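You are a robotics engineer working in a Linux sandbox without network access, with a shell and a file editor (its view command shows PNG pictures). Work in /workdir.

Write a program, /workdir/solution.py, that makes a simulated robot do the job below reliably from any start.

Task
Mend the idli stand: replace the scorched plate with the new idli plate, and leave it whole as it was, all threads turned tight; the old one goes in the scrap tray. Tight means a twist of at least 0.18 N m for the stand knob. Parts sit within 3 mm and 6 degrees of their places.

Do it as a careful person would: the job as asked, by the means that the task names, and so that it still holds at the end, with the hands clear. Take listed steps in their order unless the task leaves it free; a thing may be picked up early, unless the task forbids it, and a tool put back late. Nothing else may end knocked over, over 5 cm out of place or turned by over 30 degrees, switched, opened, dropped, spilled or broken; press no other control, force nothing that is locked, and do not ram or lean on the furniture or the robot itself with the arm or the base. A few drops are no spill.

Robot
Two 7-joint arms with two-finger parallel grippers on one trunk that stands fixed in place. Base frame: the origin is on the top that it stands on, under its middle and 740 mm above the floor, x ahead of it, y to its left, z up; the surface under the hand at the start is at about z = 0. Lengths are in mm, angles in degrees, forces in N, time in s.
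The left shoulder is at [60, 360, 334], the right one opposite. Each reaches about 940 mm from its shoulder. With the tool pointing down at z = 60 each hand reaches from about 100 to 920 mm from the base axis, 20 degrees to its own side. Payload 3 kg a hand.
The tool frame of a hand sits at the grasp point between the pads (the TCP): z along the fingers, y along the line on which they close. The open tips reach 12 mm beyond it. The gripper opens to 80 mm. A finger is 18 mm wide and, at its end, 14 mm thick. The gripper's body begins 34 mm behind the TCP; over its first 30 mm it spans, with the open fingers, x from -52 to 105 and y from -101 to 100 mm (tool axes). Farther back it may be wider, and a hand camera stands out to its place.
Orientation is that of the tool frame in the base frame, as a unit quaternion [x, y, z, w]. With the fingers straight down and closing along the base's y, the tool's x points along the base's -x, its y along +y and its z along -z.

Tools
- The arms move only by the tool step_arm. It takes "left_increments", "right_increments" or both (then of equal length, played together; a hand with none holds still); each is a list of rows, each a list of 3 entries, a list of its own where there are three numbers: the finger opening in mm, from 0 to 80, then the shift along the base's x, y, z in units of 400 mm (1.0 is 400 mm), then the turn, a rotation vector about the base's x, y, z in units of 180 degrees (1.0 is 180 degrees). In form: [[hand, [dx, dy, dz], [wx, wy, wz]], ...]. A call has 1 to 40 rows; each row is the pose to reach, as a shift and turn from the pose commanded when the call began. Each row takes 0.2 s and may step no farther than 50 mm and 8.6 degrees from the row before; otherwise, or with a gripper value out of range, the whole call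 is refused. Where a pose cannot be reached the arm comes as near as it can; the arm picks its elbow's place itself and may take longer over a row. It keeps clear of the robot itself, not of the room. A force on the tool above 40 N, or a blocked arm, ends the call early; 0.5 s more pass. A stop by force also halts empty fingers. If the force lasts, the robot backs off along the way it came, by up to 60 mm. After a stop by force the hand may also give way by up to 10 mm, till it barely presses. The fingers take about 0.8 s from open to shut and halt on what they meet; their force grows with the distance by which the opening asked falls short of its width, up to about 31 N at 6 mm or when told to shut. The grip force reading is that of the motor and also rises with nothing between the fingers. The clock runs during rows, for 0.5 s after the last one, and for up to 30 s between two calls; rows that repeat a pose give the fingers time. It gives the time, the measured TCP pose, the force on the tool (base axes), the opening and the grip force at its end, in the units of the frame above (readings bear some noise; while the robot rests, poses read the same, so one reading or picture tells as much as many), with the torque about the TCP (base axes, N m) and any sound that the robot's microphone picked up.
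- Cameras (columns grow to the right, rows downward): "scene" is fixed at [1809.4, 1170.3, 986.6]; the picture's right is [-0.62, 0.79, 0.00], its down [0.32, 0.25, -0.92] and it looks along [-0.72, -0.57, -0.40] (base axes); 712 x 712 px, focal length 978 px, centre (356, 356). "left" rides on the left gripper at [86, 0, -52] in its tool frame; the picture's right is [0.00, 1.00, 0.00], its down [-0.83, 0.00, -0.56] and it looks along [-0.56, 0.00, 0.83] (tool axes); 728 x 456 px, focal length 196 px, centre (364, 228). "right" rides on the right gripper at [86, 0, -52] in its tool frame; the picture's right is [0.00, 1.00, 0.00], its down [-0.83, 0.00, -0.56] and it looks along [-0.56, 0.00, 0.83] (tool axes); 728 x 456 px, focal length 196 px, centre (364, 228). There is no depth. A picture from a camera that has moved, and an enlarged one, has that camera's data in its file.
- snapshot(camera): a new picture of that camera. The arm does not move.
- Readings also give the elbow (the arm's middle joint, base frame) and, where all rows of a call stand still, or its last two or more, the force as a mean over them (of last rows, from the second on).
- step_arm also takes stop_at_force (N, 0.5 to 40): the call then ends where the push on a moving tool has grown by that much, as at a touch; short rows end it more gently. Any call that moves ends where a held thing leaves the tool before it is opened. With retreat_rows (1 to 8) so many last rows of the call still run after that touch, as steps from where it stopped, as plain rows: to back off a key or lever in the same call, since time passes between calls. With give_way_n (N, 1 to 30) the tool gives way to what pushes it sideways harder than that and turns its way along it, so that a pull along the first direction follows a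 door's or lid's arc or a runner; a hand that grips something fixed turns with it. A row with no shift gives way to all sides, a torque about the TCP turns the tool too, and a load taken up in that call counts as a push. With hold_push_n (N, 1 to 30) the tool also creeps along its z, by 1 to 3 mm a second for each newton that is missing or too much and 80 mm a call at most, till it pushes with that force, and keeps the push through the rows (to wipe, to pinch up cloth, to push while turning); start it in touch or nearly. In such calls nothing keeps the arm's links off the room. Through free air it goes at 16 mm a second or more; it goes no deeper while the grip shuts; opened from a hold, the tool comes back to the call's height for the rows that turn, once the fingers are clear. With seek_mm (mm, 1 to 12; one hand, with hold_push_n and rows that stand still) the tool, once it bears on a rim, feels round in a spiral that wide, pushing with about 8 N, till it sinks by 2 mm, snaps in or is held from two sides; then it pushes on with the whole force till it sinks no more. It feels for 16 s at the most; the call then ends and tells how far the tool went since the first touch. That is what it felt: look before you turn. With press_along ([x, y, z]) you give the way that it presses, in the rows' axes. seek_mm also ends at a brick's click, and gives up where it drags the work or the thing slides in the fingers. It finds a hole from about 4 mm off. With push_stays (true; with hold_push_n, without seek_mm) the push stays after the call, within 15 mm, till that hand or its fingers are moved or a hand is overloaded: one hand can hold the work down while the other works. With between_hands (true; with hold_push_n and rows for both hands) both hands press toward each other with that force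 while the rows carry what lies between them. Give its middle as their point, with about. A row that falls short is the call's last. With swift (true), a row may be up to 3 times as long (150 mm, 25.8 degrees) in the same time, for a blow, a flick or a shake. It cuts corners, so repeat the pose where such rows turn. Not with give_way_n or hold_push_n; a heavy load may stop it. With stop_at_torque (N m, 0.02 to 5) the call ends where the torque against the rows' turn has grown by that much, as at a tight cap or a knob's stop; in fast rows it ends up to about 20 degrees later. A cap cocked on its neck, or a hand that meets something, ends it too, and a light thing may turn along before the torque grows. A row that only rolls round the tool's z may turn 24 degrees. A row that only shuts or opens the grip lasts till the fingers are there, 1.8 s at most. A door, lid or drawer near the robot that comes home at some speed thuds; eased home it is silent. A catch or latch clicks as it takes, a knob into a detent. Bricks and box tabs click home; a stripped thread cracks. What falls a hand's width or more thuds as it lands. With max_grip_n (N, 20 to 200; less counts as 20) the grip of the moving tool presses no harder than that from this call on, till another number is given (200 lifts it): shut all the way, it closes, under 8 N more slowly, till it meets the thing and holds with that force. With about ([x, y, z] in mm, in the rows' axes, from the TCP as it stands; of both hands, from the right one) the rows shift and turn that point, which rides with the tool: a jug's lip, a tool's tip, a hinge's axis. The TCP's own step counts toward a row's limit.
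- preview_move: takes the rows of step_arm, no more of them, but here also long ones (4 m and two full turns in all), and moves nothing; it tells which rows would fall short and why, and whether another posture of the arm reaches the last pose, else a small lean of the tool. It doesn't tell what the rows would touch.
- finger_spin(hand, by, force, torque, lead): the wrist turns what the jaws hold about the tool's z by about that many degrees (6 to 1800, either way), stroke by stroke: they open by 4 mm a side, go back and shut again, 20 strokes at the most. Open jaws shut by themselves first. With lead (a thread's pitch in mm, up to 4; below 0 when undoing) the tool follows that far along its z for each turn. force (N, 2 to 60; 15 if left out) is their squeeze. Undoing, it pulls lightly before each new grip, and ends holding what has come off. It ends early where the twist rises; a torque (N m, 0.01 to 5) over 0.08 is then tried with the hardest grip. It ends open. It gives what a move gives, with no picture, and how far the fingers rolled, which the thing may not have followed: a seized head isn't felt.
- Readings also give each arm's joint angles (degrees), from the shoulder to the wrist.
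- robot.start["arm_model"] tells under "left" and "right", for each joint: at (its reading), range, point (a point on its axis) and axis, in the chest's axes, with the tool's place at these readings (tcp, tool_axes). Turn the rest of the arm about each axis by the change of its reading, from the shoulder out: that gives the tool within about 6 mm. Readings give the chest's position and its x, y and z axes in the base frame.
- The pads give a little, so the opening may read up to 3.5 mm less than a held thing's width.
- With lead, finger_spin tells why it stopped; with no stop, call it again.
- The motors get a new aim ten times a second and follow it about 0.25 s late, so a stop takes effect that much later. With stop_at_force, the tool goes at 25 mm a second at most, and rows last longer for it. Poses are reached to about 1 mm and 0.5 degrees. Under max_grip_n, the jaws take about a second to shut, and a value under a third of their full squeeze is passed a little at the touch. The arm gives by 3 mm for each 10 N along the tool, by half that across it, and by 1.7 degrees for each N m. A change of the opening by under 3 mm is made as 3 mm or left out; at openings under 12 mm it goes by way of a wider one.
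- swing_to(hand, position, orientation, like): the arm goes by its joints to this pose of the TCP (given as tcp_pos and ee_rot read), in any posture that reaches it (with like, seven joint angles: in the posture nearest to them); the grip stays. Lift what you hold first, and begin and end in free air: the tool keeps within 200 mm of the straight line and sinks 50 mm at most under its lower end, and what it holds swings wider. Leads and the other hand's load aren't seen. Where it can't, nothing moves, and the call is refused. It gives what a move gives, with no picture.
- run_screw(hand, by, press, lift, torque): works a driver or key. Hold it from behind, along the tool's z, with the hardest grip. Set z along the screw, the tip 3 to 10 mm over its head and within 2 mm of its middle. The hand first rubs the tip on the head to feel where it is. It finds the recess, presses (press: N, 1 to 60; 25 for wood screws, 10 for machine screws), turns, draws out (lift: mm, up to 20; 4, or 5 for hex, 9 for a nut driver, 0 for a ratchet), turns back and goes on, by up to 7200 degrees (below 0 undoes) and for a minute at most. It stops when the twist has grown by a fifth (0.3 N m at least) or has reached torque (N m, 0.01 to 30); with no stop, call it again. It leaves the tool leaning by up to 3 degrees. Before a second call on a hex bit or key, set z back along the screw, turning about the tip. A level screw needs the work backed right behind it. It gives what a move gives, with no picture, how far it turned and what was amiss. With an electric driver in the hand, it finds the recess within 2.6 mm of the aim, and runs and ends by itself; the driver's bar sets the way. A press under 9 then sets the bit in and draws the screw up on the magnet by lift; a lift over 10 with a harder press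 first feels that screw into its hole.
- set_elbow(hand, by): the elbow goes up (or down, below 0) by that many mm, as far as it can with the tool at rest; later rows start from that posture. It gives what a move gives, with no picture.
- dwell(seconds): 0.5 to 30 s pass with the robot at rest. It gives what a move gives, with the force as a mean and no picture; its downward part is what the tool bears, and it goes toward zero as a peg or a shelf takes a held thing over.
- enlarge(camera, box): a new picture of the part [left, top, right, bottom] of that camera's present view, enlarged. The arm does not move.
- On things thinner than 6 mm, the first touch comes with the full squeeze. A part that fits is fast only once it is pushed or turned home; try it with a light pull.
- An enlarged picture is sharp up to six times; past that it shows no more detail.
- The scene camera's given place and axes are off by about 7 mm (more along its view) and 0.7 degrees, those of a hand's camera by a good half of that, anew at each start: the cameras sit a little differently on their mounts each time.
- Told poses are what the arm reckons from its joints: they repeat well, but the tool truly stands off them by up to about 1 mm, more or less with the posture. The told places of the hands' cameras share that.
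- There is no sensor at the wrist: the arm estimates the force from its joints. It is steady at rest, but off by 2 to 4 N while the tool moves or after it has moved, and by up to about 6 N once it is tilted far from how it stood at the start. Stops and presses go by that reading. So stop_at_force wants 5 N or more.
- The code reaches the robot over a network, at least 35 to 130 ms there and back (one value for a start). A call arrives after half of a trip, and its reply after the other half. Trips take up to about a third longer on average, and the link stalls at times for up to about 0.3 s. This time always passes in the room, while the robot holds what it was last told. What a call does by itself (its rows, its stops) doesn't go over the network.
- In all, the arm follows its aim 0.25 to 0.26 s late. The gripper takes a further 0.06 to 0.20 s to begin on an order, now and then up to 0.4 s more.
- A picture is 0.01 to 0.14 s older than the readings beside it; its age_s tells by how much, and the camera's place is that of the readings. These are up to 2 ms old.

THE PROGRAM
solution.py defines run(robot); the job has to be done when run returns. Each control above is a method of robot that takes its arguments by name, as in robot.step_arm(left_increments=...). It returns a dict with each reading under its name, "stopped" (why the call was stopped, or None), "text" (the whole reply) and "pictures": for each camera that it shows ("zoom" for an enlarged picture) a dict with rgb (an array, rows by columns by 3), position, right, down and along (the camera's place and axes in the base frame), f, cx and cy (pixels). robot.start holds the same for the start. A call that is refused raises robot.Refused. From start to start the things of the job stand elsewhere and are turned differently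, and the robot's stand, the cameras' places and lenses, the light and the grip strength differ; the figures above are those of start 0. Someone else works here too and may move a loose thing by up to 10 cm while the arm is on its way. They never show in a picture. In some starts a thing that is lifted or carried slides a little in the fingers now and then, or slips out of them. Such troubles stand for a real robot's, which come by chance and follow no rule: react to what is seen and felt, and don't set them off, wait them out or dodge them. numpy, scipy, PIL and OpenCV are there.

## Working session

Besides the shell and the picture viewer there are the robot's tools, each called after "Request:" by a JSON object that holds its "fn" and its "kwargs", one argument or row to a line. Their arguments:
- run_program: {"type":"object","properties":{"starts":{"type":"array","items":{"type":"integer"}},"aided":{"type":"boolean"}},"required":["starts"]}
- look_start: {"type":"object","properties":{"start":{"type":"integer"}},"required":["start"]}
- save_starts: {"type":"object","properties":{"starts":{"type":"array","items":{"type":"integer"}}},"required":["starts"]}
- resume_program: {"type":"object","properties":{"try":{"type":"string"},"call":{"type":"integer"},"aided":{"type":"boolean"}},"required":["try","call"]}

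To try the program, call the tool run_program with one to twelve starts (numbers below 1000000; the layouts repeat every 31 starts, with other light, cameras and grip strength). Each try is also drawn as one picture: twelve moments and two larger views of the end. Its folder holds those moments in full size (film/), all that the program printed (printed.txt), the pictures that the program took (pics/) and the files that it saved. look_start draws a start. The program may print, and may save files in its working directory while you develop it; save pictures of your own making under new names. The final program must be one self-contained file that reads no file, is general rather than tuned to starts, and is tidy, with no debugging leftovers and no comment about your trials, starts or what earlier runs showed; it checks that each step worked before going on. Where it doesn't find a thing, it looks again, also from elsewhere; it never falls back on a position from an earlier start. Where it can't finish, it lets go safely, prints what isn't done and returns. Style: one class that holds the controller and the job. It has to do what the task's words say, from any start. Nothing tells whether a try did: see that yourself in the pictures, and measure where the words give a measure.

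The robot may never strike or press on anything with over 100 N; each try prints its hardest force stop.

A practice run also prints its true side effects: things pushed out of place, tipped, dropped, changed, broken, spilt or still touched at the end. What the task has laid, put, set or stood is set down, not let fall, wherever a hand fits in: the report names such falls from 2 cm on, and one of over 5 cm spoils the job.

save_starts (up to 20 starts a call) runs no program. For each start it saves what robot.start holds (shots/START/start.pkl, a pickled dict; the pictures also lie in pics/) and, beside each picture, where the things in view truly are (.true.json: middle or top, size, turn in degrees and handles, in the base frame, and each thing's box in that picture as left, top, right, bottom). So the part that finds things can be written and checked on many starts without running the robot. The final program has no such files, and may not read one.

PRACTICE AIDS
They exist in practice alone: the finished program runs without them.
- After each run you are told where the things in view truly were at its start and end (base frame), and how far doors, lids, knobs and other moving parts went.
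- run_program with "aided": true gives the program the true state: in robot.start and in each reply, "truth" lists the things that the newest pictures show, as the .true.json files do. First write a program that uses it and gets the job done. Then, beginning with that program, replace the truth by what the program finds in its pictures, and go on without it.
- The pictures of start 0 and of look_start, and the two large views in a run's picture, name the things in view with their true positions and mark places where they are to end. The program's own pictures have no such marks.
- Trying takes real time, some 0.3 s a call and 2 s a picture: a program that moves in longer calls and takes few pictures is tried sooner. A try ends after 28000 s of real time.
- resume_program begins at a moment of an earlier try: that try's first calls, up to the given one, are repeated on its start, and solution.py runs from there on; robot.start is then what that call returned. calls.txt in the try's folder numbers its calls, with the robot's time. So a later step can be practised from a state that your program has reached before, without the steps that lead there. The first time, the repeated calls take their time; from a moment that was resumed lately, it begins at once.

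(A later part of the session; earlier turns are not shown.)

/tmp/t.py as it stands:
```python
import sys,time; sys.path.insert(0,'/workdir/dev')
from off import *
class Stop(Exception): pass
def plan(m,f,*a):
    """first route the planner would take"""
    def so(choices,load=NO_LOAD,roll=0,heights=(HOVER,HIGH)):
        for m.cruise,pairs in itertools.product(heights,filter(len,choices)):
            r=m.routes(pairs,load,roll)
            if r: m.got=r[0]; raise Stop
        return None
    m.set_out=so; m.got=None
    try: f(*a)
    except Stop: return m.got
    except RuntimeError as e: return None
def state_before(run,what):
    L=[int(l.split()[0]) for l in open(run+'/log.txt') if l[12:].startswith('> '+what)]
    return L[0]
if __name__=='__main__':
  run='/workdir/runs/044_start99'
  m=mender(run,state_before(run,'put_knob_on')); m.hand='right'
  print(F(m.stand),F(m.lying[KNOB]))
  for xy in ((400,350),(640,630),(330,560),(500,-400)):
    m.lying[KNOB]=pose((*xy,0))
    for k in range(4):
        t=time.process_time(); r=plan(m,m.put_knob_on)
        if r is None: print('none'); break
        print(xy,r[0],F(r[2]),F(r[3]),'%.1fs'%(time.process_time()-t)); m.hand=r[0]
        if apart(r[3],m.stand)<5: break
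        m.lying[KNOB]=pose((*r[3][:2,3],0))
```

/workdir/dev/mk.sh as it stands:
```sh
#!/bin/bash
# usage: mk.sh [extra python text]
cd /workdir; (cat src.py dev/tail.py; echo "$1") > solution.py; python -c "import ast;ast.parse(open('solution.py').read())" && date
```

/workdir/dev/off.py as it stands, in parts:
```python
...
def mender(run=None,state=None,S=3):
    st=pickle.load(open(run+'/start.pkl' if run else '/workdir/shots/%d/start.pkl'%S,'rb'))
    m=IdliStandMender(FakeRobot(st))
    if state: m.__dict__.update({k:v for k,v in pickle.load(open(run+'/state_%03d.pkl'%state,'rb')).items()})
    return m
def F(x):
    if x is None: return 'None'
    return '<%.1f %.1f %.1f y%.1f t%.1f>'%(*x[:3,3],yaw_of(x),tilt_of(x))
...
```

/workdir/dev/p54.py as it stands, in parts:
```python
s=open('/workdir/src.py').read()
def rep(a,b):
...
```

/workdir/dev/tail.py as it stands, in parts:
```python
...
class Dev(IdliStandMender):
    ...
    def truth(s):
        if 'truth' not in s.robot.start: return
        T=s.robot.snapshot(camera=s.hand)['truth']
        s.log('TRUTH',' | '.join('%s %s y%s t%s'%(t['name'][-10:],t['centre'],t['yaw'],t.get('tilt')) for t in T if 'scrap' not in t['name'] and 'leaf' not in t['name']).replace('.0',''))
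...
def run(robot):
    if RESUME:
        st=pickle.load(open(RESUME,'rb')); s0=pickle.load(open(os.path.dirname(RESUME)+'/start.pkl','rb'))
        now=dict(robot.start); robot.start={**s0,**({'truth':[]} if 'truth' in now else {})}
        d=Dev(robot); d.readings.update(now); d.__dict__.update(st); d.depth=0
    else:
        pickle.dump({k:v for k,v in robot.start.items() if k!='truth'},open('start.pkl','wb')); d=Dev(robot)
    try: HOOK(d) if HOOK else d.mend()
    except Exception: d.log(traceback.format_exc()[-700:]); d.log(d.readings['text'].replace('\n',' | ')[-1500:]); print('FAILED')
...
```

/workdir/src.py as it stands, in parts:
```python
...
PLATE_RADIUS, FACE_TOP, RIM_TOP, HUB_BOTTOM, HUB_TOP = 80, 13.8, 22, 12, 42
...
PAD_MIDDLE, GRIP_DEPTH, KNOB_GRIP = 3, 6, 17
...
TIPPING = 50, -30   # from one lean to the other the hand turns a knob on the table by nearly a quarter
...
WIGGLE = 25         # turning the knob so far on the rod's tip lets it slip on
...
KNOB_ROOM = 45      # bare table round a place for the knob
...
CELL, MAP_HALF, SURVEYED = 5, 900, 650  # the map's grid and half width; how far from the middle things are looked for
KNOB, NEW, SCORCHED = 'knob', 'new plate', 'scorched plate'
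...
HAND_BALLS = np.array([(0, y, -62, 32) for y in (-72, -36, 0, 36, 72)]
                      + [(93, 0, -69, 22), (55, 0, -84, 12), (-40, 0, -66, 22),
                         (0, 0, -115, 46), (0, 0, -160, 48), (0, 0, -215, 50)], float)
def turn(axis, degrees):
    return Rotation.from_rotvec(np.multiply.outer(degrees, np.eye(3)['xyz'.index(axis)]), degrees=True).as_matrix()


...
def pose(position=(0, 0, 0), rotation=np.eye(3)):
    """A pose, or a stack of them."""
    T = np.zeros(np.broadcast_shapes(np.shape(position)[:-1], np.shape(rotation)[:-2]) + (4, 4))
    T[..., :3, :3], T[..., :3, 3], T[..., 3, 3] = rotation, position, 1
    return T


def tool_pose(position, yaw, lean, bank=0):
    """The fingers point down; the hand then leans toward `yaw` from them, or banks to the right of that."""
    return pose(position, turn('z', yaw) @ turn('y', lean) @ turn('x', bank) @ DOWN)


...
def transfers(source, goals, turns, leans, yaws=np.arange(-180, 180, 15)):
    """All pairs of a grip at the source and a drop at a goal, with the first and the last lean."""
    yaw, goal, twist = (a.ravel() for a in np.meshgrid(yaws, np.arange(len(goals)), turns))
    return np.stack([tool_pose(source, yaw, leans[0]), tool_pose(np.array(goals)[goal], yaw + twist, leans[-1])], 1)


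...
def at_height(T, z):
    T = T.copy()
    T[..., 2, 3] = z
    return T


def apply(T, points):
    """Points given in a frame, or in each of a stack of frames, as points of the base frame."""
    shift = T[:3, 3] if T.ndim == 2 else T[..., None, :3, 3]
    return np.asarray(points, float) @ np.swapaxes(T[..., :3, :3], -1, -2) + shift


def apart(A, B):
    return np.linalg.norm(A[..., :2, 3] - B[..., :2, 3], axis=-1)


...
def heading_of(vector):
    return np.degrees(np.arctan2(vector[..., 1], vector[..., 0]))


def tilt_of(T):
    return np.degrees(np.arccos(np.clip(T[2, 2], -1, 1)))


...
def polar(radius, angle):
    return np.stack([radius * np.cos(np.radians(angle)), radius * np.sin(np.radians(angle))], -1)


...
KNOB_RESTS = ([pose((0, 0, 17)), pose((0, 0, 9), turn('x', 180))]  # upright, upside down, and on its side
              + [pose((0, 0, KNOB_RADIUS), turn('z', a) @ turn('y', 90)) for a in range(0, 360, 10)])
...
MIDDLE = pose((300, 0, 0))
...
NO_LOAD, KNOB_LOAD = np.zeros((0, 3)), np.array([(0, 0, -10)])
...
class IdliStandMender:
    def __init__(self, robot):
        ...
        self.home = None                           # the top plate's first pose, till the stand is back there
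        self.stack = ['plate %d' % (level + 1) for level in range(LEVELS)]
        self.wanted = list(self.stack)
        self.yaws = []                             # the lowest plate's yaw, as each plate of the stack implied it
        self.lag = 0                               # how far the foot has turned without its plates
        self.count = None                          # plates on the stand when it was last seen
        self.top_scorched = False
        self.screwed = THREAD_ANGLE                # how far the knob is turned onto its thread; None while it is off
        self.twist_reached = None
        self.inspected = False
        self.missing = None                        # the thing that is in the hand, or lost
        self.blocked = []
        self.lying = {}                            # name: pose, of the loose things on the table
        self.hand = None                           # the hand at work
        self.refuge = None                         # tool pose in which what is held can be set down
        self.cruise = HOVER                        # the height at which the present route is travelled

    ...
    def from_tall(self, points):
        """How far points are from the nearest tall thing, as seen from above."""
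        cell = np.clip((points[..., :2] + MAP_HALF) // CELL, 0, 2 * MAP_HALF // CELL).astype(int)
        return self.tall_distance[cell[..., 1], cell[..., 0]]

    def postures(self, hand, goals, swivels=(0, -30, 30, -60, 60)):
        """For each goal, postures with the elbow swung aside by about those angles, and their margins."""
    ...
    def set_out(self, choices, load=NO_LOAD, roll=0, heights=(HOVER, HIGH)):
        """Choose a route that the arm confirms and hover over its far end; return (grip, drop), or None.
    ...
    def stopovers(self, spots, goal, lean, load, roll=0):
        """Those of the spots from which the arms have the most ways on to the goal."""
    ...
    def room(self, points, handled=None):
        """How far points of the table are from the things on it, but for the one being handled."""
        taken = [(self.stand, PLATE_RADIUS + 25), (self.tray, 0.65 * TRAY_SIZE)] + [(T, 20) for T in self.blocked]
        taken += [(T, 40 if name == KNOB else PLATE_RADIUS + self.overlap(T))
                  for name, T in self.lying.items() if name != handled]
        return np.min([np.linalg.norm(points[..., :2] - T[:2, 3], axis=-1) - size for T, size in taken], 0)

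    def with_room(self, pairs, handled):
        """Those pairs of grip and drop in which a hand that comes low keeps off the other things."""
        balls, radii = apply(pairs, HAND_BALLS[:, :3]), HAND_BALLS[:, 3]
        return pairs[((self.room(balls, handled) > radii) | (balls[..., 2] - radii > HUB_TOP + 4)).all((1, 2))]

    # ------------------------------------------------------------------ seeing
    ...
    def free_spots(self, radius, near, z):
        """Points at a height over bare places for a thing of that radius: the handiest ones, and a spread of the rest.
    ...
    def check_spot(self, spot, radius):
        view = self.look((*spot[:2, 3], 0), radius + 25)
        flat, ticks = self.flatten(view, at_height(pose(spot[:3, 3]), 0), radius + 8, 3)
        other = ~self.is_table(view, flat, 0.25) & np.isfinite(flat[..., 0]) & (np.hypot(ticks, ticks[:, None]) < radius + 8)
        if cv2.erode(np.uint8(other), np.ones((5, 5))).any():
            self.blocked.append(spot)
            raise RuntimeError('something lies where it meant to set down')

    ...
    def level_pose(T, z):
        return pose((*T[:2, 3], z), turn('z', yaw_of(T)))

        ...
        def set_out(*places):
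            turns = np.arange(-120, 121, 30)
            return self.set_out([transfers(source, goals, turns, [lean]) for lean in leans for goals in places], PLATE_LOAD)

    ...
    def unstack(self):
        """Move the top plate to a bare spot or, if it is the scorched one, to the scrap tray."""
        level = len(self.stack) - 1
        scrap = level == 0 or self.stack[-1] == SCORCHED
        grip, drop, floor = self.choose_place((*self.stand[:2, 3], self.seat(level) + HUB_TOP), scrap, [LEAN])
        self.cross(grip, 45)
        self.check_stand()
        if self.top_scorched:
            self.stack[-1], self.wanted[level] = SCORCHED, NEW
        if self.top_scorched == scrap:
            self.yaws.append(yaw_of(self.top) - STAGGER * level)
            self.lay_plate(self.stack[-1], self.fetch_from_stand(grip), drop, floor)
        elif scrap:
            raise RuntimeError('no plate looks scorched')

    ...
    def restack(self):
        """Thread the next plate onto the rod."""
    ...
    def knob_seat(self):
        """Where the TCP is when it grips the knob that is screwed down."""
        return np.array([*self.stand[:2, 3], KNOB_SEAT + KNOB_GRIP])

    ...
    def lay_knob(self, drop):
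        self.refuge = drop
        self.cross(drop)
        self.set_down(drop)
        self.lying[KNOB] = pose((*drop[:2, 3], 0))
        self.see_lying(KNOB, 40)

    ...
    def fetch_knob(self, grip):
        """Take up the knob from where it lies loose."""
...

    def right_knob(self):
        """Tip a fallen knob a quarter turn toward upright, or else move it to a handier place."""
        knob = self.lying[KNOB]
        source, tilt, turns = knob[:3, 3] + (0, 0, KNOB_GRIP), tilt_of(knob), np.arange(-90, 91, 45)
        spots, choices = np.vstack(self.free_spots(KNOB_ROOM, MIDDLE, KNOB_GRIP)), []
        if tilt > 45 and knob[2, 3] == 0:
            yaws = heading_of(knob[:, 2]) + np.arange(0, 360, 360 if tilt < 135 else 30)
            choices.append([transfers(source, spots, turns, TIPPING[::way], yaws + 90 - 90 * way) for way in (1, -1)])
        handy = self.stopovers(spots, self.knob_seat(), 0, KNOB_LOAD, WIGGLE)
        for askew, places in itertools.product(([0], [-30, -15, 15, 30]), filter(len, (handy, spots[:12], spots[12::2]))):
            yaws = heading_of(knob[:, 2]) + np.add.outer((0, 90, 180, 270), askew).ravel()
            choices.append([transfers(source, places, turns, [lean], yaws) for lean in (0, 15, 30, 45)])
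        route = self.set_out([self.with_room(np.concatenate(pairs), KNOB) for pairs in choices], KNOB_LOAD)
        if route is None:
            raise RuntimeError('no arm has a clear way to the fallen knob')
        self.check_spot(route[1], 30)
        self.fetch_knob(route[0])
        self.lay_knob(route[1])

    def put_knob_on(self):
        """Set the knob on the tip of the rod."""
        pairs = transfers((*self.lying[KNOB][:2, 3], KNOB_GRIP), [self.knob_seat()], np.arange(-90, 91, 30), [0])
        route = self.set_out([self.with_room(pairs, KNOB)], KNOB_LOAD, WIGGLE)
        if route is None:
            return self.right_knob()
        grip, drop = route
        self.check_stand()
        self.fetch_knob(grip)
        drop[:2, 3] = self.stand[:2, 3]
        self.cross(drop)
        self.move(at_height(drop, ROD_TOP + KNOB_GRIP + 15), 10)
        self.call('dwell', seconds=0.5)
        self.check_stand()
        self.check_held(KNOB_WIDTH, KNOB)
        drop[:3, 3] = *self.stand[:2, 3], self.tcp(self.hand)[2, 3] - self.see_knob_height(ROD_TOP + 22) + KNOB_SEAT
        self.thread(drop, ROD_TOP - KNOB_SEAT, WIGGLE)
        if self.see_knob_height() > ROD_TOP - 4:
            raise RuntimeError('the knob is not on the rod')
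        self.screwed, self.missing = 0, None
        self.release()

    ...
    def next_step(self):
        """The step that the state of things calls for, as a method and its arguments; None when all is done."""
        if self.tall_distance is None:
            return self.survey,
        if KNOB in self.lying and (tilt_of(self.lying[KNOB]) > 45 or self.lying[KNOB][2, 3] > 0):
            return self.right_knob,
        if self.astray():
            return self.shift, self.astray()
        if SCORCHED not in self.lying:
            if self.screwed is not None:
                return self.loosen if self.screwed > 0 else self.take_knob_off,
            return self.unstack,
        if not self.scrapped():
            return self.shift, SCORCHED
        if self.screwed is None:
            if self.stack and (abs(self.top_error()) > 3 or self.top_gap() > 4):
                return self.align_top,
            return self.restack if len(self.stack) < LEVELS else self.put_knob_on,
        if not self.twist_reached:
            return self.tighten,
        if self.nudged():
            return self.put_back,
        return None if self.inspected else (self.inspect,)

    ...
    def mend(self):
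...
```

```bash
cd /workdir; nproc; cp /tmp/t.py dev/plan.py; cat > dev/sweep.py <<'E'
import os; os.environ['OMP_NUM_THREADS']='1'; os.environ['OPENBLAS_NUM_THREADS']='1'
import sys,time; sys.path.insert(0,'/workdir/dev')
from plan import *
import multiprocessing as mp
cv2.setNumThreads(1)
runs={}
for r in sorted(glob.glob('/workdir/runs/04[4-7]_*'))+sorted(glob.glob('/workdir/runs/037_*')):
    if os.path.exists(r+'/log.txt') and '> put_knob_on' in open(r+'/log.txt').read() and os.path.exists(r+'/start.pkl'): runs.setdefault(int(r.split('start')[-1])%31,r)
def spot(m,rng,radius,name):
    dist=CELL*cv2.distanceTransform(m.free,cv2.DIST_L2,5)
    while True:
        p=m.stand[:2,3]+polar(rng.uniform(100,480),rng.uniform(0,360))
        c=((p+MAP_HALF)//CELL).astype(int)
        if p[0]>40 and p[0]<700 and abs(p[1])<680 and dist[c[1],c[0]]>radius and m.room(p,name)>radius-20 and min(np.linalg.norm(p-q) for q in [(0,0),(84,360),(84,-360)])>100+radius: return p
def job(k):
    run=runs[k]; rng=np.random.default_rng(k+SEED); out=[]
    for trial in range(N):
        m=mender(run,state_before(run,'put_knob_on')); m.hand='right'; m.lag=0
        p=spot(m,rng,18,KNOB); rest=[KNOB_RESTS[0],KNOB_RESTS[1],KNOB_RESTS[2+rng.integers(36)],KNOB_RESTS[2+rng.integers(36)]][trial%4]
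        m.lying[KNOB]=pose((*p,0),rest[:3,:3]); hist=[F(m.lying[KNOB])]; ok=False
        for step in range(7):
            K=m.lying[KNOB]
            r=plan(m,m.right_knob if tilt_of(K)>45 else m.put_knob_on)
            if r is None: hist.append('none'); break
            m.hand=r[0]
            if apart(r[3],m.stand)<5: ok=True; break
            z=(r[3]@np.linalg.inv(r[2]))[:3,:3]@K[:3,2]
            R=np.eye(3) if z[2]>.7 else turn('x',180) if z[2]<-.7 else turn('z',heading_of(z))@turn('y',90)
            m.lying[KNOB]=pose((*r[3][:2,3],0),R); hist.append(r[0][0]+F(m.lying[KNOB]))
        out.append(('knob',ok,len(hist),hist,F(m.stand)))
    for trial in range(N):
        m=mender(run,state_before(run,'restack')); m.hand='right'; m.lag=0
        name=[NEW,SCORCHED][trial%2]; del m.lying[name]
        p=spot(m,rng,70,name); m.lying[name]=pose((*p,0),turn('z',rng.uniform(0,120))); hist=[F(m.lying[name])]; ok=False
        for step in range(5):
            r=plan(m,*((m.restack,) if name==NEW else (m.shift,name)))
            if r is None: hist.append('none'); break
            m.hand=r[0]
            if apart(r[3],m.stand if name==NEW else m.tray)<5: ok=True; break
            m.lying[name]=m.level_pose(r[3]@np.linalg.inv(r[2])@m.lying[name],0); m.lying[name][:2,3]=r[3][:2,3]; hist.append(r[0][0]+F(m.lying[name]))
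        out.append((name,ok,len(hist),hist,F(m.stand)))
    return k,out
N=int(sys.argv[1]); SEED=int(sys.argv[2])
with mp.Pool(os.cpu_count()) as P:
    from collections import Counter; C=Counter()
    for k,out in P.imap(job,sorted(runs)):
        for what,ok,n,hist,st in out:
            C[what,ok,n]+=1
            if not ok: print(k,what,'stand',st[:13],' '.join(hist[:4]).replace('.0',''),flush=True)
    print(len(runs),sorted(C.items()))
E
time timeout 560 python dev/sweep.py 4 0
```

```text
2
0 knob stand <370.2 -165.6 <355.8 -277.5 0 y60 t90> none
1 knob stand <264.6 185.1  <544.9 94.9 0 y-0 t0> none
2 knob stand <324.1 -222.5 <305.2 -103 0 y-180 t180> none
3 knob stand <371.3 233.2  <541.8 95.3 0 y-180 t180> r<400 -170 0 y180 t90> r<490 -110 0 y180 t90> r<400 -170 0 y180 t90>
3 knob stand <371.3 233.2  <412 -42.9 0 y170 t90> r<470 50 0 y170 t90> r<470 -60 0 y170 t90> r<470 50 0 y170 t90>
4 knob stand <132.8 -184.4 <555.3 -386.3 0 y-150 t90> none
5 knob stand <241.0 134.1  <485.9 205.7 0 y-0 t90> r<440 40 0 y-0 t90> r<460 190 0 y-0 t90> r<440 40 0 y-0 t90>
6 knob stand <158.9 180.2  <190.2 294.3 0 y-170 t90> none
6 knob stand <158.9 180.2  <215.9 315.1 0 y170 t90> l<300 280 0 y170 t90> l<330 180 0 y125 t90> l<340 290 0 y-145 t90>
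9 knob stand <164.9 148.1  <63.3 190.4 0 y-100 t90> none
10 knob stand <271.8 27.6 0 <399.1 -57.2 0 y-80 t90> r<410 130 0 y-35 t90> l<460 -80 0 y-35 t90> l<410 130 0 y-35 t90>
11 knob stand <327.8 164.2  <469.4 116.5 0 y-180 t180> none
12 knob stand <394.9 90.3 0 <509.2 3.2 0 y-180 t180> none
12 scorched plate stand <395.2 88.1 0 <695.2 -185.9 0 y108.1 t0> none
14 knob stand <336.1 174.9  <128.4 224.3 0 y-40 t90> r<200 70 0 y-85 t90> r<410 -320 0 y-175 t90> r<410 -430 0 y-175 t90>
15 knob stand <333.6 159.0  <479.5 -173.6 0 y-0 t0> none
15 knob stand <333.6 159.0  <228.2 108.1 0 y-180 t180> l<400 0 0 y-180 t180> r<460 -90 0 y-0 t90> r<400 -230 0 y-45 t90>
15 knob stand <333.6 159.0  <415.6 90.4 0 y110 t90> none
15 knob stand <333.6 159.0  <149.9 118.7 0 y-20 t90> r<430 -70 0 y-65 t90> l<410 -210 0 y-110 t90> l<430 -70 0 y-65 t90>
16 knob stand <329.8 85.4 0 <161.9 -75.2 0 y-180 t180> r<610 -270 0 y-45 t90> r<200 -90 0 y-45 t90> r<410 270 0 y-45 t90>
18 knob stand <225.6 -210.6 <354.7 -235.4 0 y-180 t180> r<400 -140 0 y-90 t90> r<470 -50 0 y-45 t90> r<390 -130 0 y-90 t90>
19 knob stand <182.0 147.0  <252.3 270.5 0 y-70 t90> r<350 120 0 y-160 t90> r<320 260 0 y-160 t90> r<350 120 0 y-160 t90>
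20 knob stand <323.2 146.2  <444.1 187.6 0 y-70 t90> none
22 knob stand <391.3 387.6  <438.4 607.8 0 y-80 t90> l<360 200 0 y-35 t90> r<470 160 0 y-80 t90> r<360 200 0 y-35 t90>
24 knob stand <363.2 211.4  <356.9 78.7 0 y-180 t180> none
25 knob stand <337.0 158.4  <498.1 158.7 0 y-0 t0> none
25 knob stand <337.0 158.4  <389.2 -70.2 0 y150 t90> r<460 -150 0 y150 t90> r<390 -230 0 y150 t90> r<450 -140 0 y150 t90>
27 knob stand <234.3 192.5  <267.1 291 0 y110 t90> none
28 knob stand <306.2 193.4  <412.9 228.2 0 y-180 t180> none
28 knob stand <306.2 193.4  <399.6 -11.5 0 y-120 t90> none
28 knob stand <306.2 193.4  <430.3 163.7 0 y120 t90> none
29 knob stand <249.7 242.6  <130.8 237.9 0 y-0 t0> none
31 [(('knob', False, 2), 18), (('knob', False, 8), 13), (('knob', True, 1), 16), (('knob', True, 2), 29), (('knob', True, 3), 16), (('knob', True, 4), 18), (('knob', True, 5), 4), (('knob', True, 6), 5), (('knob', True, 7), 5), (('new plate', True, 1), 61), (('new plate', True, 2), 1), (('scorched plate', False, 2), 1), (('scorched plate', True, 1), 61)]
real	5m47.562s
user	11m21.679s
sys	0m0.927s
```

```bash
cd /workdir; cat > dev/p55.py <<'E'
s=open('/workdir/src.py').read()
def rep(a,b):
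    global s
    assert s.count(a)==1,(s.count(a),a)
    s=s.replace(a,b)
a=s.index('    def right_knob(self):'); b=s.index('    def put_knob_on(self):')
s=s[:a]+'''    def promising(self, pairs, knob):
        """Those pairs of grip and drop that leave the knob where an arm can tip it or, if it stands, put it on."""
        spots, axes = pairs[:, 1, :3, 3], (pairs[:, 1] @ np.linalg.inv(pairs[:, 0]) @ knob)[:, :3, 2]
        if axes[0, 2] > 0.7:
            handy = self.stopovers(np.unique(spots, axis=0), self.knob_seat(), 0, KNOB_LOAD, WIGGLE)
            return pairs[(spots[:, None] == handy).all(2).any(1)]
        ends, index = np.unique(np.c_[spots, heading_of(axes).round(-1)], axis=0, return_inverse=True)
        margins = [[self.postures(hand, tool_pose(ends[:, :3], ends[:, 3] + yaw, lean), [0])[1][:, 0] for lean in TIPPING]
                   for hand in SIDE for yaw in (0, 180)]
        return pairs[np.min(margins, 1).max(0)[index.ravel()] > 10]

    def right_knob(self):
        """Tip a fallen knob a quarter turn toward upright, or else move it to a handier place."""
        knob = self.lying[KNOB]
        source, tilt, turns = knob[:3, 3] + (0, 0, KNOB_GRIP), tilt_of(knob), np.arange(-90, 91, 45)
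        spots, tips, moves = np.vstack(self.free_spots(KNOB_ROOM, MIDDLE, KNOB_GRIP)), [], []
        if tilt > 45 and knob[2, 3] == 0:
            yaws = heading_of(knob[:, 2]) + np.arange(0, 360, 360 if tilt < 135 else 30)
            tips.append([transfers(source, spots, turns, TIPPING[::way], yaws + 90 - 90 * way) for way in (1, -1)])
        for askew in ([0], [-30, -15, 15, 30]):
            yaws = heading_of(knob[:, 2]) + np.add.outer((0, 90, 180, 270), askew).ravel()
            moves.append([transfers(source, spots[::2], turns, [lean], yaws) for lean in range(-30, 46, 15)])
        for kind in filter(len, (tips, moves)):
            choices = list(filter(len, (self.with_room(np.concatenate(pairs), KNOB) for pairs in kind)))
            route = self.set_out([self.promising(pairs, knob) for pairs in choices] + choices, KNOB_LOAD)
            if route:
                self.check_spot(route[1], 30)
                self.fetch_knob(route[0])
                return self.lay_knob(route[1])
        raise RuntimeError('no arm has a clear way to the knob')

'''+s[b:]
open('/workdir/src.py','w').write(s)
E
python dev/p55.py; python - <<'E'
s=open('/workdir/dev/sweep.py').read()
s=s.replace("    for trial in range(N):\n        m=mender(run,state_before(run,'restack'))","    for trial in range(N*(len(sys.argv)>3)):\n        m=mender(run,state_before(run,'restack'))")
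s=s.replace("st[:13],","st[:13],'d%d'%D,").replace("for what,ok,n,hist,st in out:\n","for what,ok,n,hist,st in out:\n            D=np.hypot(*(np.array(st[1:].split()[:2],float)-np.array(hist[0][1:].split()[:2],float)))\n")
open('/workdir/dev/sweep.py','w').write(s)
E
time timeout 575 python dev/sweep.py 4 0
```

```text
2 knob stand <324.1 -222.5 d120 <305.2 -103 0 y-180 t180> none
2 knob stand <324.1 -222.5 d171 <227.1 -81.5 0 y180 t90> l<370 160 0 y-90 t90> r<300 240 0 y-90 t90> r<370 160 0 y-90 t90>
3 knob stand <371.3 233.2  d219 <541.8 95.3 0 y-180 t180> r<400 -170 0 y180 t90> r<470 -40 0 y180 t90> r<430 -150 0 y180 t90>
4 knob stand <132.8 -184.4 d468 <555.3 -386.3 0 y-150 t90> none
6 knob stand <158.9 180.2  d118 <190.2 294.3 0 y-170 t90> none
9 knob stand <164.9 148.1  d110 <63.3 190.4 0 y-100 t90> none
11 knob stand <327.8 164.2  d149 <469.4 116.5 0 y-180 t180> none
12 knob stand <394.9 90.3 0 d143 <509.2 3.2 0 y-180 t180> none
20 knob stand <323.2 146.2  d127 <444.1 187.6 0 y-70 t90> none
24 knob stand <363.2 211.4  d132 <356.9 78.7 0 y-180 t180> none
25 knob stand <337.0 158.4  d161 <498.1 158.7 0 y-0 t0> none
27 knob stand <234.3 192.5  d103 <267.1 291 0 y110 t90> none
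28 knob stand <306.2 193.4  d112 <412.9 228.2 0 y-180 t180> none
28 knob stand <306.2 193.4  d225 <399.6 -11.5 0 y-120 t90> none
28 knob stand <306.2 193.4  d127 <430.3 163.7 0 y120 t90> none
29 knob stand <249.7 242.6  d118 <130.8 237.9 0 y-0 t0> none
31 [(('knob', False, 2), 14), (('knob', False, 8), 2), (('knob', True, 1), 16), (('knob', True, 2), 32), (('knob', True, 3), 36), (('knob', True, 4), 18), (('knob', True, 5), 5), (('knob', True, 6), 1)]
real	3m1.766s
user	5m54.136s
sys	0m0.661s
```

```bash
cd /workdir; cat > dev/p56.py <<'E'
s=open('/workdir/src.py').read()
def rep(a,b):
    global s
    assert s.count(a)==1,(s.count(a),a)
    s=s.replace(a,b)
rep('''    def with_room(self, pairs, handled):
        """Those pairs of grip and drop in which a hand that comes low keeps off the other things."""
        balls, radii = apply(pairs, HAND_BALLS[:, :3]), HAND_BALLS[:, 3]
        return pairs[((self.room(balls, handled) > radii) | (balls[..., 2] - radii > HUB_TOP + 4)).all((1, 2))]
''','''    def has_room(self, poses, handled):
        """For each tool pose, whether a hand that comes so low keeps off the other things."""
        balls, radii = apply(poses, HAND_BALLS[:, :3]), HAND_BALLS[:, 3]
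        return ((self.room(balls, handled) > radii) | (balls[..., 2] - radii > HUB_TOP + 4)).all(-1)

    def with_room(self, pairs, handled):
        return pairs[self.has_room(pairs, handled).all(1)]
''')
rep('''        margins = [[self.postures(hand, tool_pose(ends[:, :3], ends[:, 3] + yaw, lean), [0])[1][:, 0] for lean in TIPPING]
                   for hand in SIDE for yaw in (0, 180)]
        return pairs[np.min(margins, 1).max(0)[index.ravel()] > 10]
''','''        ways = [[tool_pose(ends[:, :3], ends[:, 3] + yaw, lean) for lean in TIPPING] for yaw in (0, 180)]
        easy = [[(self.postures(hand, T, [0])[1][:, 0] > 10) & self.has_room(T, KNOB) for T in way]
                for hand in SIDE for way in ways]
        return pairs[np.all(easy, 1).any(0)[index.ravel()]]
''')
rep('''        """Tip a fallen knob a quarter turn toward upright, or else move it to a handier place."""
        knob = self.lying[KNOB]
''','''        """Tip a fallen knob a quarter turn toward upright, or move it to a handier place, or clear the way to it."""
        knob = self.lying[KNOB]
''')
rep('''        for kind in filter(len, (tips, moves)):
''','''        sheltered = self.stack and knob[2, 3] == 0 and apart(knob, self.stand) < PLATE_RADIUS + 20
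        for kind in [] if sheltered else filter(len, (tips, moves)):
''')
rep('''        raise RuntimeError('no arm has a clear way to the knob')
''','''        if not self.stack or apart(knob, self.stand) > 2.5 * PLATE_RADIUS:
            raise RuntimeError('no arm has a clear way to the knob')
        self.knob_hemmed_in = True
        self.unstack()
''')
rep('''        self.lying[KNOB] = pose((*drop[:2, 3], 0))
''','''        self.lying[KNOB], self.knob_hemmed_in = pose((*drop[:2, 3], 0)), False
''')
rep('''        self.twist_reached = None
''','''        self.knob_hemmed_in = False                # plates are being taken off to get at the knob
        self.twist_reached = None
''')
rep('''(tilt_of(self.lying[KNOB]) > 45 or self.lying[KNOB][2, 3] > 0):''','''(self.knob_hemmed_in or tilt_of(self.lying[KNOB]) > 45 or self.lying[KNOB][2, 3] > 0):''')
rep('''        scrap = level == 0 or self.stack[-1] == SCORCHED
''','''        scrap = self.stack[-1] == SCORCHED or level == 0 and SCORCHED not in self.lying
''')
open('/workdir/src.py','w').write(s)
s=open('/workdir/dev/sweep.py').read()
rep('''            r=plan(m,m.right_knob if tilt_of(K)>45 else m.put_knob_on)
''','''            m.unstack=lambda:(m.stack.pop(),hist.append('unstack'),m.right_knob())
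            r=plan(m,m.right_knob if tilt_of(K)>45 else m.put_knob_on)
''')
rep("m.hand='right'; m.lag=0\n        p=spot(m,rng,18","m.hand='right'; m.lag=0; m.knob_hemmed_in=False\n        p=spot(m,rng,18")
open('/workdir/dev/sweep.py','w').write(s)
E
python dev/p56.py; time timeout 575 python dev/sweep.py 4 0
```

```text
4 knob stand <132.8 -184.4 d468 <555.3 -386.3 0 y-150 t90> none
6 knob stand <158.9 180.2  d118 <190.2 294.3 0 y-170 t90> unstack unstack unstack
12 knob stand <394.9 90.3 0 d143 <509.2 3.2 0 y-180 t180> unstack unstack unstack
25 knob stand <337.0 158.4  d161 <498.1 158.7 0 y-0 t0> unstack unstack unstack
28 knob stand <306.2 193.4  d112 <412.9 228.2 0 y-180 t180> unstack unstack unstack
28 knob stand <306.2 193.4  d225 <399.6 -11.5 0 y-120 t90> none
28 knob stand <306.2 193.4  d127 <430.3 163.7 0 y120 t90> unstack unstack unstack
31 [(('knob', False, 2), 2), (('knob', False, 6), 5), (('knob', True, 1), 16), (('knob', True, 2), 32), (('knob', True, 3), 47), (('knob', True, 4), 12), (('knob', True, 5), 6), (('knob', True, 6), 2), (('knob', True, 9), 2)]
real	3m21.258s
user	6m37.486s
sys	0m0.590s
```

```bash
cd /workdir; cat > /tmp/t2.py <<'E'
import sys; sys.path.insert(0,'/workdir/dev')
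from plan import *
runs={}
for r in sorted(glob.glob('/workdir/runs/04[4-7]_*'))+sorted(glob.glob('/workdir/runs/037_*')):
    if os.path.exists(r+'/log.txt') and '> put_knob_on' in open(r+'/log.txt').read() and os.path.exists(r+'/start.pkl'): runs.setdefault(int(r.split('start')[-1])%31,r)
for k,p in ((4,(555,-386)),(6,(190,294)),(12,(509,3)),(25,(498,159)),(28,(413,228)),(28,(400,-11)),(28,(430,164))):
    m=mender(runs[k],state_before(runs[k],'put_knob_on')); m.stack=[]; m.lying[KNOB]=pose((*p,0))
    yaw,lean=(a.ravel() for a in np.meshgrid(np.arange(0,360,15),range(-30,46,15)))
    T=tool_pose((*p,17),yaw,lean); out=[]
    for h in SIDE:
        g=m.postures(h,T)[1].max(1); g2=m.postures(h,at_height(T,220))[1].max(1); g=np.minimum(g,g2); i=g.argmax(); out.append((h,round(g[i]),yaw[i],lean[i],int((g>0).sum())))
    print(k,p,'tall',m.from_tall(np.array(p)),out)
E
python /tmp/t2.py
```

```text
4 (555, -386) tall 20.0 [('left', -99, np.int64(345), np.int64(0), 0), ('right', -2, np.int64(0), np.int64(-30), 0)]
6 (190, 294) tall 305.75198 [('left', 13, np.int64(0), np.int64(45), 4), ('right', 7, np.int64(180), np.int64(-30), 5)]
12 (509, 3) tall 40.0 [('left', -3, np.int64(210), np.int64(45), 0), ('right', 7, np.int64(15), np.int64(-30), 1)]
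25 (498, 159) tall 20.0 [('left', -7, np.int64(0), np.int64(-30), 0), ('right', -2, np.int64(15), np.int64(-30), 0)]
28 (413, 228) tall 43.937996 [('left', 1, np.int64(345), np.int64(-15), 1), ('right', -3, np.int64(165), np.int64(45), 0)]
28 (400, -11) tall 40.984497 [('left', 17, np.int64(255), np.int64(45), 16), ('right', 15, np.int64(15), np.int64(-30), 15)]
28 (430, 164) tall 20.0 [('left', -13, np.int64(210), np.int64(45), 0), ('right', -5, np.int64(15), np.int64(-30), 0)]
```

```bash
cd /workdir; grep -E '^.{12}> restack' runs/055_start220/log.txt runs/055_start255/log.txt | cut -c1-80; cat > dev/hook_hem.py <<'E'
def HOOK(d):
    K=d.lying[KNOB]; out=heading_of((K-d.stand)[:2,3])
    spots=[(*(d.stand[:2,3]+polar(DIST,out+a)),KNOB_GRIP) for a in (0,-20,20)]
    grip,drop=d.set_out([transfers((*K[:2,3],KNOB_GRIP),spots,np.arange(-90,91,30),LEANS)],KNOB_LOAD)
    d.fetch_knob(grip); d.lay_knob(drop); d.truth()
    while len(d.stack)<4: d.restack()
    d.mend()
E
N=$(grep -E '^.{12}> restack' runs/055_start220/log.txt | head -1 | awk '{print $1}'); echo $N; dev/mk.sh "RESUME='/workdir/runs/055_start220/state_$N.pkl'; DIST=108; LEANS=TIPPING
$(cat dev/hook_hem.py)"
```

```text
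runs/055_start220/log.txt: 392  626.8 > restack
runs/055_start220/log.txt: 436  679.5 > restack
runs/055_start220/log.txt: 480  737.6 > restack
runs/055_start220/log.txt: 521  791.3 > restack
runs/055_start255/log.txt: 405  666.3 > restack
runs/055_start255/log.txt: 449  721.7 > restack
runs/055_start255/log.txt: 492  784.4 > restack
runs/055_start255/log.txt: 535  840.6 > restack
392
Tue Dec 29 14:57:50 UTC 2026
```

Request:
{"fn": "resume_program", "kwargs": {
  "try": "055_start220",
  "call": 392,
  "aided": true
}}

```text
start 220: the program ran to its end; ended at 1774 s after 818 calls; force stops 0; side effects: none; picture: runs/059_start220/film.png
truly, at the start (base frame, mm): idli stand foot middle [369.0, 232.0, 82.0], turned -36.0 degrees; idli plate middle [245.0, 368.0, 21.0], turned -78.0 degrees; idli plate middle [369.0, 232.0, 69.0], turned 24.0 degrees; idli plate middle [368.0, 232.0, 99.0], turned -36.0 degrees; idli plate middle [369.0, 232.0, 129.0], turned 24.0 degrees; stand knob middle [369.0, 232.0, 163.0], turned -36.0 degrees; scorched plate middle [369.0, 232.0, 39.0], turned -36.0 degrees; scrap top [270.0, -13.0, 4.0], turned -89.0 degrees; idli stand leaflet middle [660.0, 242.0, 133.0], turned -85.0 degrees
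truly, at the end (base frame, mm): idli stand foot middle [368.0, 234.0, 82.0], turned -32.0 degrees; idli plate middle [369.0, 235.0, 39.0], turned -34.0 degrees; idli plate middle [368.0, 235.0, 69.0], turned 25.0 degrees; idli plate middle [369.0, 235.0, 99.0], turned -35.0 degrees; idli plate middle [369.0, 234.0, 129.0], turned 24.0 degrees; scorched plate middle [261.0, -22.0, 25.0], turned -33.0 degrees; scrap top [258.0, -22.0, 4.0], turned -88.0 degrees
tighten: the right hand fell short of its goal
Done: the stand is mended, its knob tightened with about 0.37 N m.
```

```bash
cd /workdir; grep -v -E 'twist|EXTRA|see_stand|see_held|STOP|TRUTH|thread|grip_top' runs/059_start220/log.txt | cut -c1-170 | grep -v 'plate' | head -60; dev/mk.sh
```

```text
 398  637.9 set_out l -> (<490.0 70.4 17.0 y-135.0 t130.0>,<399.8 130.0 17.0 y135.0 t150.0>) [  31    3    5  130   -5   77 -187]
 401  643.9 see_lying l knob 110 -> <491.0 69.8 0.0 y-0.0 t0.0> q0.86
 404  646.6 see_lying l knob 20 -> <491.0 70.4 0.0 y-0.0 t0.0> q0.86
 411  655.5 close_on l knob (23,36) -> None <490.7 70.6 16.9 y-134.9 t129.7> 29.2 41.5
 421  681.6 see_lying l knob 40 -> <402.4 124.4 0.0 y-50.0 t90.0> q0.86
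 422  681.6 > restack
 428  693.4 . set_out l -> (<245.9 368.3 42.8 y-15.0 t138.0>,<369.1 233.6 63.0 y30.1 t138.0>) [  4  -7   4 145  26  78  25]
 463  735.9 > restack
 469  744.2 . set_out l -> (<480.0 -139.9 42.3 y-105.0 t138.0>,<370.0 234.4 93.0 y-107.1 t138.0>) [ 51 -16 -11 156 -45  68 -38]
 504  790.1 > restack
 510  798.6 . set_out l -> (<239.9 579.8 42.3 y75.0 t138.0>,<370.1 234.4 123.0 y44.8 t138.0>) [  5 -10   1 149  33  74  32]
 547  845.0 > restack
 553  852.7 . set_out l -> (<390.1 480.3 42.6 y-60.0 t138.0>,<371.2 234.7 153.0 y-48.2 t138.0>) [ 17  -2  12 138 -12  84 -13]
 591  895.2 > right_knob
 591  895.2 . set_out l -> None [ 16  -2  13 138 -12  84 -13]
 591  895.2 . set_out l -> None [ 16  -2  13 138 -12  84 -13]
 591  895.2 . > unstack
 597  907.3 . . set_out l -> (<371.6 234.7 150.0 y60.0 t138.0>,<390.0 480.0 39.0 y60.0 t138.0>) [-12  -2 -18 138  19  82  20]
 625  947.3 > right_knob
 625  947.3 . set_out l -> None [-13  -1 -18 138  19  82  20]
 625  947.3 . set_out l -> None [-13  -1 -18 138  19  82  20]
 625  947.3 . > unstack
 631  958.7 . . set_out l -> (<371.8 234.5 120.0 y-45.0 t138.0>,<240.0 580.0 39.0 y-15.0 t138.0>) [-28 -18  -4 157 -31  76 -29]
 659 1004.7 > right_knob
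 659 1004.7 . set_out l -> None [-27 -18  -5 157 -32  76 -28]
 659 1004.7 . set_out l -> None [-27 -18  -5 157 -32  76 -28]
 659 1004.7 . > unstack
 665 1017.1 . . set_out l -> (<372.2 235.2 90.0 y-105.0 t138.0>,<470.0 -150.0 39.0 y-105.0 t138.0>) [ 57  46   4  68 -31  99 -40]
 688 1060.8 > right_knob
 688 1060.8 . set_out l -> None [ 57  46   5  67 -32 100 -39]
 694 1069.3 . set_out l -> (<402.4 124.4 17.0 y-50.0 t180.0>,<330.0 -280.0 17.0 y-50.0 t180.0>) [ 80  33 -16  90  10  59  11]
 698 1074.9 . see_lying l knob 110 -> <401.2 123.8 0.0 y-50.0 t90.0> q0.78
 701 1077.7 . see_lying l knob 20 -> <402.0 125.0 0.0 y-50.0 t90.0> q0.78
 711 1089.5 . close_on l knob (23,36) -> None <402.2 124.3 17.7 y-49.9 t179.6> 29.0 41.2
 721 1116.3 . see_lying l knob 40 -> <329.6 -279.2 0.0 y-50.0 t90.0> q0.78
 722 1116.3 > right_knob
 731 1137.1 . set_out r -> (<329.6 -279.2 17.0 y-50.0 t130.0>,<620.0 -310.0 17.0 y40.0 t150.0>) [ -1   6   7 136  51  20 -80]
 735 1143.2 . see_lying r knob 110 -> <329.6 -279.8 0.0 y-50.0 t90.0> q0.78
 738 1145.9 . see_lying r knob 20 -> <329.6 -279.8 0.0 y-50.0 t90.0> q0.78
 747 1157.1 . close_on r knob (23,36) -> None <330.3 -279.5 17.1 y-49.7 t130.4> 29.2 40.9
 758 1183.7 . see_lying r knob 40 -> <616.8 -311.6 0.0 y-0.0 t0.0> q0.78
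 759 1183.7 > align_top
 768 1203.3 . set_out l -> (<371.7 234.8 60.0 y-105.0 t138.0>,<371.7 234.8 60.0 y-45.3 t138.0>) [ 36  -1  -8 138 -12  84 -11]
 789 1226.1 > restack
 795 1233.1 . set_out l -> (<469.8 -150.7 42.1 y-105.0 t138.0>,<372.0 235.4 93.0 y-107.3 t138.0>) [ 21 -17  18 157 -38  63 -44]
 833 1282.3 > restack
 839 1291.1 . set_out l -> (<240.2 580.6 42.3 y75.0 t138.0>,<371.5 235.4 123.0 y45.3 t138.0>) [  4 -10   1 149  33  74  32]
 876 1337.8 > restack
 882 1346.0 . set_out l -> (<389.9 480.2 42.2 y-60.0 t138.0>,<372.4 235.3 153.0 y-59.3 t138.0>) [ 19  -3  13 140 -18  82 -19]
 914 1382.9 > put_knob_on
 923 1403.6 . set_out r -> (<616.8 -311.6 17.0 y-0.0 t180.0>,<372.4 234.4 167.0 y-0.0 t180.0>) [66 28 -4 97  2 55 61]
 927 1410.8 . see_lying r knob 110 -> <617.0 -311.2 0.0 y-0.0 t0.0> q0.84
 930 1413.7 . see_lying r knob 20 -> <616.6 -310.8 0.0 y-0.0 t0.0> q0.84
 940 1425.5 . close_on r knob (23,36) -> None <616.7 -310.1 17.1 y0.1 t179.7> 29.8 40.8
 947 1441.4 . see_knob_height r -> 180.75
 957 1452.0 . see_knob_height r -> 157.50
 962 1456.2 > tighten
 968 1462.4 . set_out r -> (<371.6 234.8 167.0 y30.0 t180.0>,<371.6 234.8 167.0 y30.0 t180.0>) [61 28  2 97 -1 56 33]
1160 1708.9 . see_knob_height r -> 148.25
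1163 1712.7 . ! tighten RuntimeError('the right hand fell short of its goal') at ['tighten', 'release', 'rise', 'move'] <373.4 237.1 202.2 y82.1 t179.4> 80.0
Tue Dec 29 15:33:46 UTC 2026
```

Request:
{"fn": "run_program", "kwargs": {
  "starts": [314,316],
  "aided": true
}}

```text
start 314: the program ran to its end; ended at 1088 s after 779 calls; force stops 0; side effects: none; picture: runs/060_start314/film.png
truly, at the start (base frame, mm): idli plate middle [252.0, -2.0, 21.0], turned -107.0 degrees; idli plate middle [132.0, -186.0, 69.0], turned -36.0 degrees; idli plate middle [132.0, -185.0, 99.0], turned -95.0 degrees; idli plate middle [133.0, -186.0, 129.0], turned -35.0 degrees; stand knob middle [132.0, -186.0, 163.0], turned -95.0 degrees; scorched plate middle [132.0, -186.0, 39.0], turned -95.0 degrees; scrap top [311.0, -436.0, 4.0], turned -119.0 degrees; idli stand leaflet middle [648.0, -247.0, 133.0], turned -83.0 degrees; scrap tray middle [311.0, -436.0, 14.0], turned -119.0 degrees
truly, at the end (base frame, mm): idli plate middle [132.0, -186.0, 39.0], turned -95.0 degrees; idli plate middle [133.0, -186.0, 69.0], turned -35.0 degrees; idli plate middle [133.0, -185.0, 99.0], turned -96.0 degrees; idli plate middle [133.0, -185.0, 129.0], turned -36.0 degrees; stand knob middle [132.0, -186.0, 163.0], turned -51.0 degrees; scorched plate middle [312.0, -436.0, 25.0], turned -109.0 degrees; scrap top [311.0, -437.0, 4.0], turned -119.0 degrees
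Done: the stand is mended, its knob tightened with about 0.41 N m.

start 316: the program ran to its end; ended at 1194 s after 809 calls; force stops 0; side effects: none; picture: runs/060_start316/film.png
truly, at the start (base frame, mm): idli stand foot middle [157.0, 178.0, 82.0], turned -132.0 degrees; idli plate middle [265.0, 414.0, 21.0], turned -88.0 degrees; idli plate middle [157.0, 178.0, 69.0], turned -72.0 degrees; idli plate middle [157.0, 178.0, 99.0], turned -131.0 degrees; idli plate middle [157.0, 178.0, 129.0], turned -71.0 degrees; stand knob middle [157.0, 178.0, 163.0], turned -132.0 degrees; scorched plate middle [157.0, 178.0, 39.0], turned -132.0 degrees; scrap top [288.0, -79.0, 4.0], turned -101.0 degrees; idli stand leaflet middle [605.0, 23.0, 133.0], turned -80.0 degrees
truly, at the end (base frame, mm): idli stand foot middle [156.0, 178.0, 82.0], turned -131.0 degrees; idli plate middle [157.0, 179.0, 39.0], turned -132.0 degrees; idli plate middle [157.0, 179.0, 69.0], turned -71.0 degrees; idli plate middle [157.0, 179.0, 99.0], turned -132.0 degrees; idli plate middle [157.0, 178.0, 129.0], turned -72.0 degrees; stand knob middle [156.0, 178.0, 163.0], turned -94.0 degrees; scorched plate middle [288.0, -78.0, 25.0], turned -126.0 degrees; scrap top [288.0, -79.0, 4.0], turned -101.0 degrees
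restack: the left hand stopped in row 4 (left hand): the held thing left the tool; the commanded pose is now the measured one
Done: the stand is mended, its knob tightened with about 0.33 N m.
```

```bash
cd /workdir; tail -n 14 runs/059_start220/log.txt | cut -c1-260; python - <<'E'
import difflib
def L(r): return [l.split() for l in open('/workdir/runs/%s/calls.txt'%r) if l[0].isdigit()]
a,b=L('058_start314'),[x for x in L('060_start314')]
sm=difflib.SequenceMatcher(None,[x[-1] for x in a],[x[-1] for x in b],autojunk=False)
for op,i1,i2,j1,j2 in sm.get_opcodes():
    if op in('delete','replace') and [x[-1] for x in a[i1:i2]] not in (['step_arm','dwell'],['dwell','step_arm']): print(op,a[i1][:2],[x[-1][:4] for x in a[i1:i2]][:12],'|',b[j1][0],[x[-1][:4] for x in b[j1:j2]][:8])
E
grep -E 'STOP' runs/060_start314/log.txt | cut -c1-130
```

```text
1163 1712.7 . ! tighten RuntimeError('the right hand fell short of its goal') at ['tighten', 'release', 'rise', 'move'] <373.4 237.1 202.2 y82.1 t179.4> 80.0
1163 1712.7 > recover
1172 1723.7 . see_stand r -> 4 <376.3 239.8 107.8 y32.2 t1.1> False q0.55
1173 1723.7 TRUTH stand foot [376, 240, 82] y-54 t0 | idli plate [376, 240, 39] y-56 t0 | idli plate [376, 240, 69] y4 t0 | idli plate [377, 240, 99] y-57 t0 | idli plate [376, 240, 129] y2 t0 | stand knob [376, 240, 163] y-25 t0 | ched plate [261, -22, 25] y-
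1173 1723.7 > put_back
1177 1731.2 . set_out r -> (<376.2 239.5 167.0 y75.0 t180.0>,<376.2 239.5 167.0 y96.7 t180.0>) [ 59  29   4  95  -2  56 -33]
1180 1733.8 . see_stand r -> 4 <376.0 239.6 107.8 y32.2 t0.1> False q0.69
1189 1743.4 . see_stand r -> 4 <376.3 239.3 107.7 y32.1 t0.2> False q0.62
1193 1748.1 . see_stand r -> 4 <368.3 233.3 108.7 y53.7 t0.4> False q0.59
1198 1752.0 TRUTH stand foot [368, 234, 82] y-32 t0 | idli plate [369, 235, 39] y-34 t0 | idli plate [368, 235, 69] y25 t0 | idli plate [369, 235, 99] y-35 t0 | idli plate [369, 234, 129] y24 t0 | stand knob [368, 234, 163] y-3 t0 | ched plate [261, -22, 25] y
1198 1752.0 > inspect
1203 1759.8 . see_stand r -> 4 <368.7 234.4 108.0 y53.6 t0.5> False q0.78
1207 1766.2 . see_lying r scorched plate 110 -> <260.8 -21.8 3.8 y-2.7 t0.4> q0.63
1208 1766.2 TRUTH stand foot [368, 234, 82] y-32 t0 | idli plate [369, 235, 39] y-34 t0 | idli plate [368, 235, 69] y25 t0 | idli plate [369, 235, 99] y-35 t0 | idli plate [369, 234, 129] y24 t0 | stand knob [368, 234, 163] y-3 t0 | ched plate [261, -22, 25] y
delete ['178', '272.3'] ['step', 'step', 'step', 'step', 'enla', 'step'] | 188 []
delete ['332', '525.0'] ['dwel', 'step', 'dwel', 'step', 'step'] | 344 []
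delete ['382', '596.9'] ['dwel', 'step', 'dwel', 'step'] | 390 []
replace ['393', '612.4'] ['prev', 'step', 'swin', 'prev', 'step', 'dwel', 'enla', 'step', 'dwel', 'enla', 'step', 'dwel'] | 397 ['snap']
 221  331.5 . STOP step_arm left [300.5, -150.2, 16.3] F [0.1, 0.0, -0.9] M [-0.01, -0.02, 0.07] w 29.7 stopped in row 7 (left han
 252  383.9 . STOP step_arm left [411.5, 91.3, 38.1] F [0.6, 0.8, 0.0] M [-0.06, 0.01, 0.01] w 20.7 stopped in row 7 (left hand): 
 286  438.3 . STOP step_arm left [251.2, 180.5, 38.2] F [-0.4, -0.3, 1.0] M [0.01, 0.0, -0.01] w 21.6 stopped in row 6 (left hand)
 320  493.6 . STOP step_arm left [428.2, -89.0, 38.6] F [0.0, 0.7, -0.1] M [-0.05, -0.14, -0.01] w 21.6 stopped in row 6 (left han
 352  554.1 . STOP step_arm right [313.4, -434.0, 51.9] F [-0.2, 1.5, 2.1] M [-0.05, 0.06, 0.14] w 21.6 stopped in row 7 (right ha
 435  656.1 . STOP step_arm right [134.0, -184.2, 86.1] F [0.2, 2.7, 2.6] M [-0.21, 0.08, 0.04] w 20.7 stopped in row 6 (right han
 479  708.0 . STOP step_arm right [134.9, -183.2, 116.5] F [-0.6, 1.4, 3.1] M [0.02, 0.21, 0.07] w 20.7 stopped in row 6 (right ha
 523  758.8 . STOP step_arm right [134.4, -182.7, 146.0] F [0.4, 0.7, 4.2] M [0.0, 0.32, -0.11] w 20.4 stopped in row 7 (right han
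 570  819.5 . STOP step_arm left [134.6, -185.9, 182.5] F [1.0, -1.7, 0.4] M [0.21, 0.12, 0.06] w 29.7 stopped in row 5 (left hand
```

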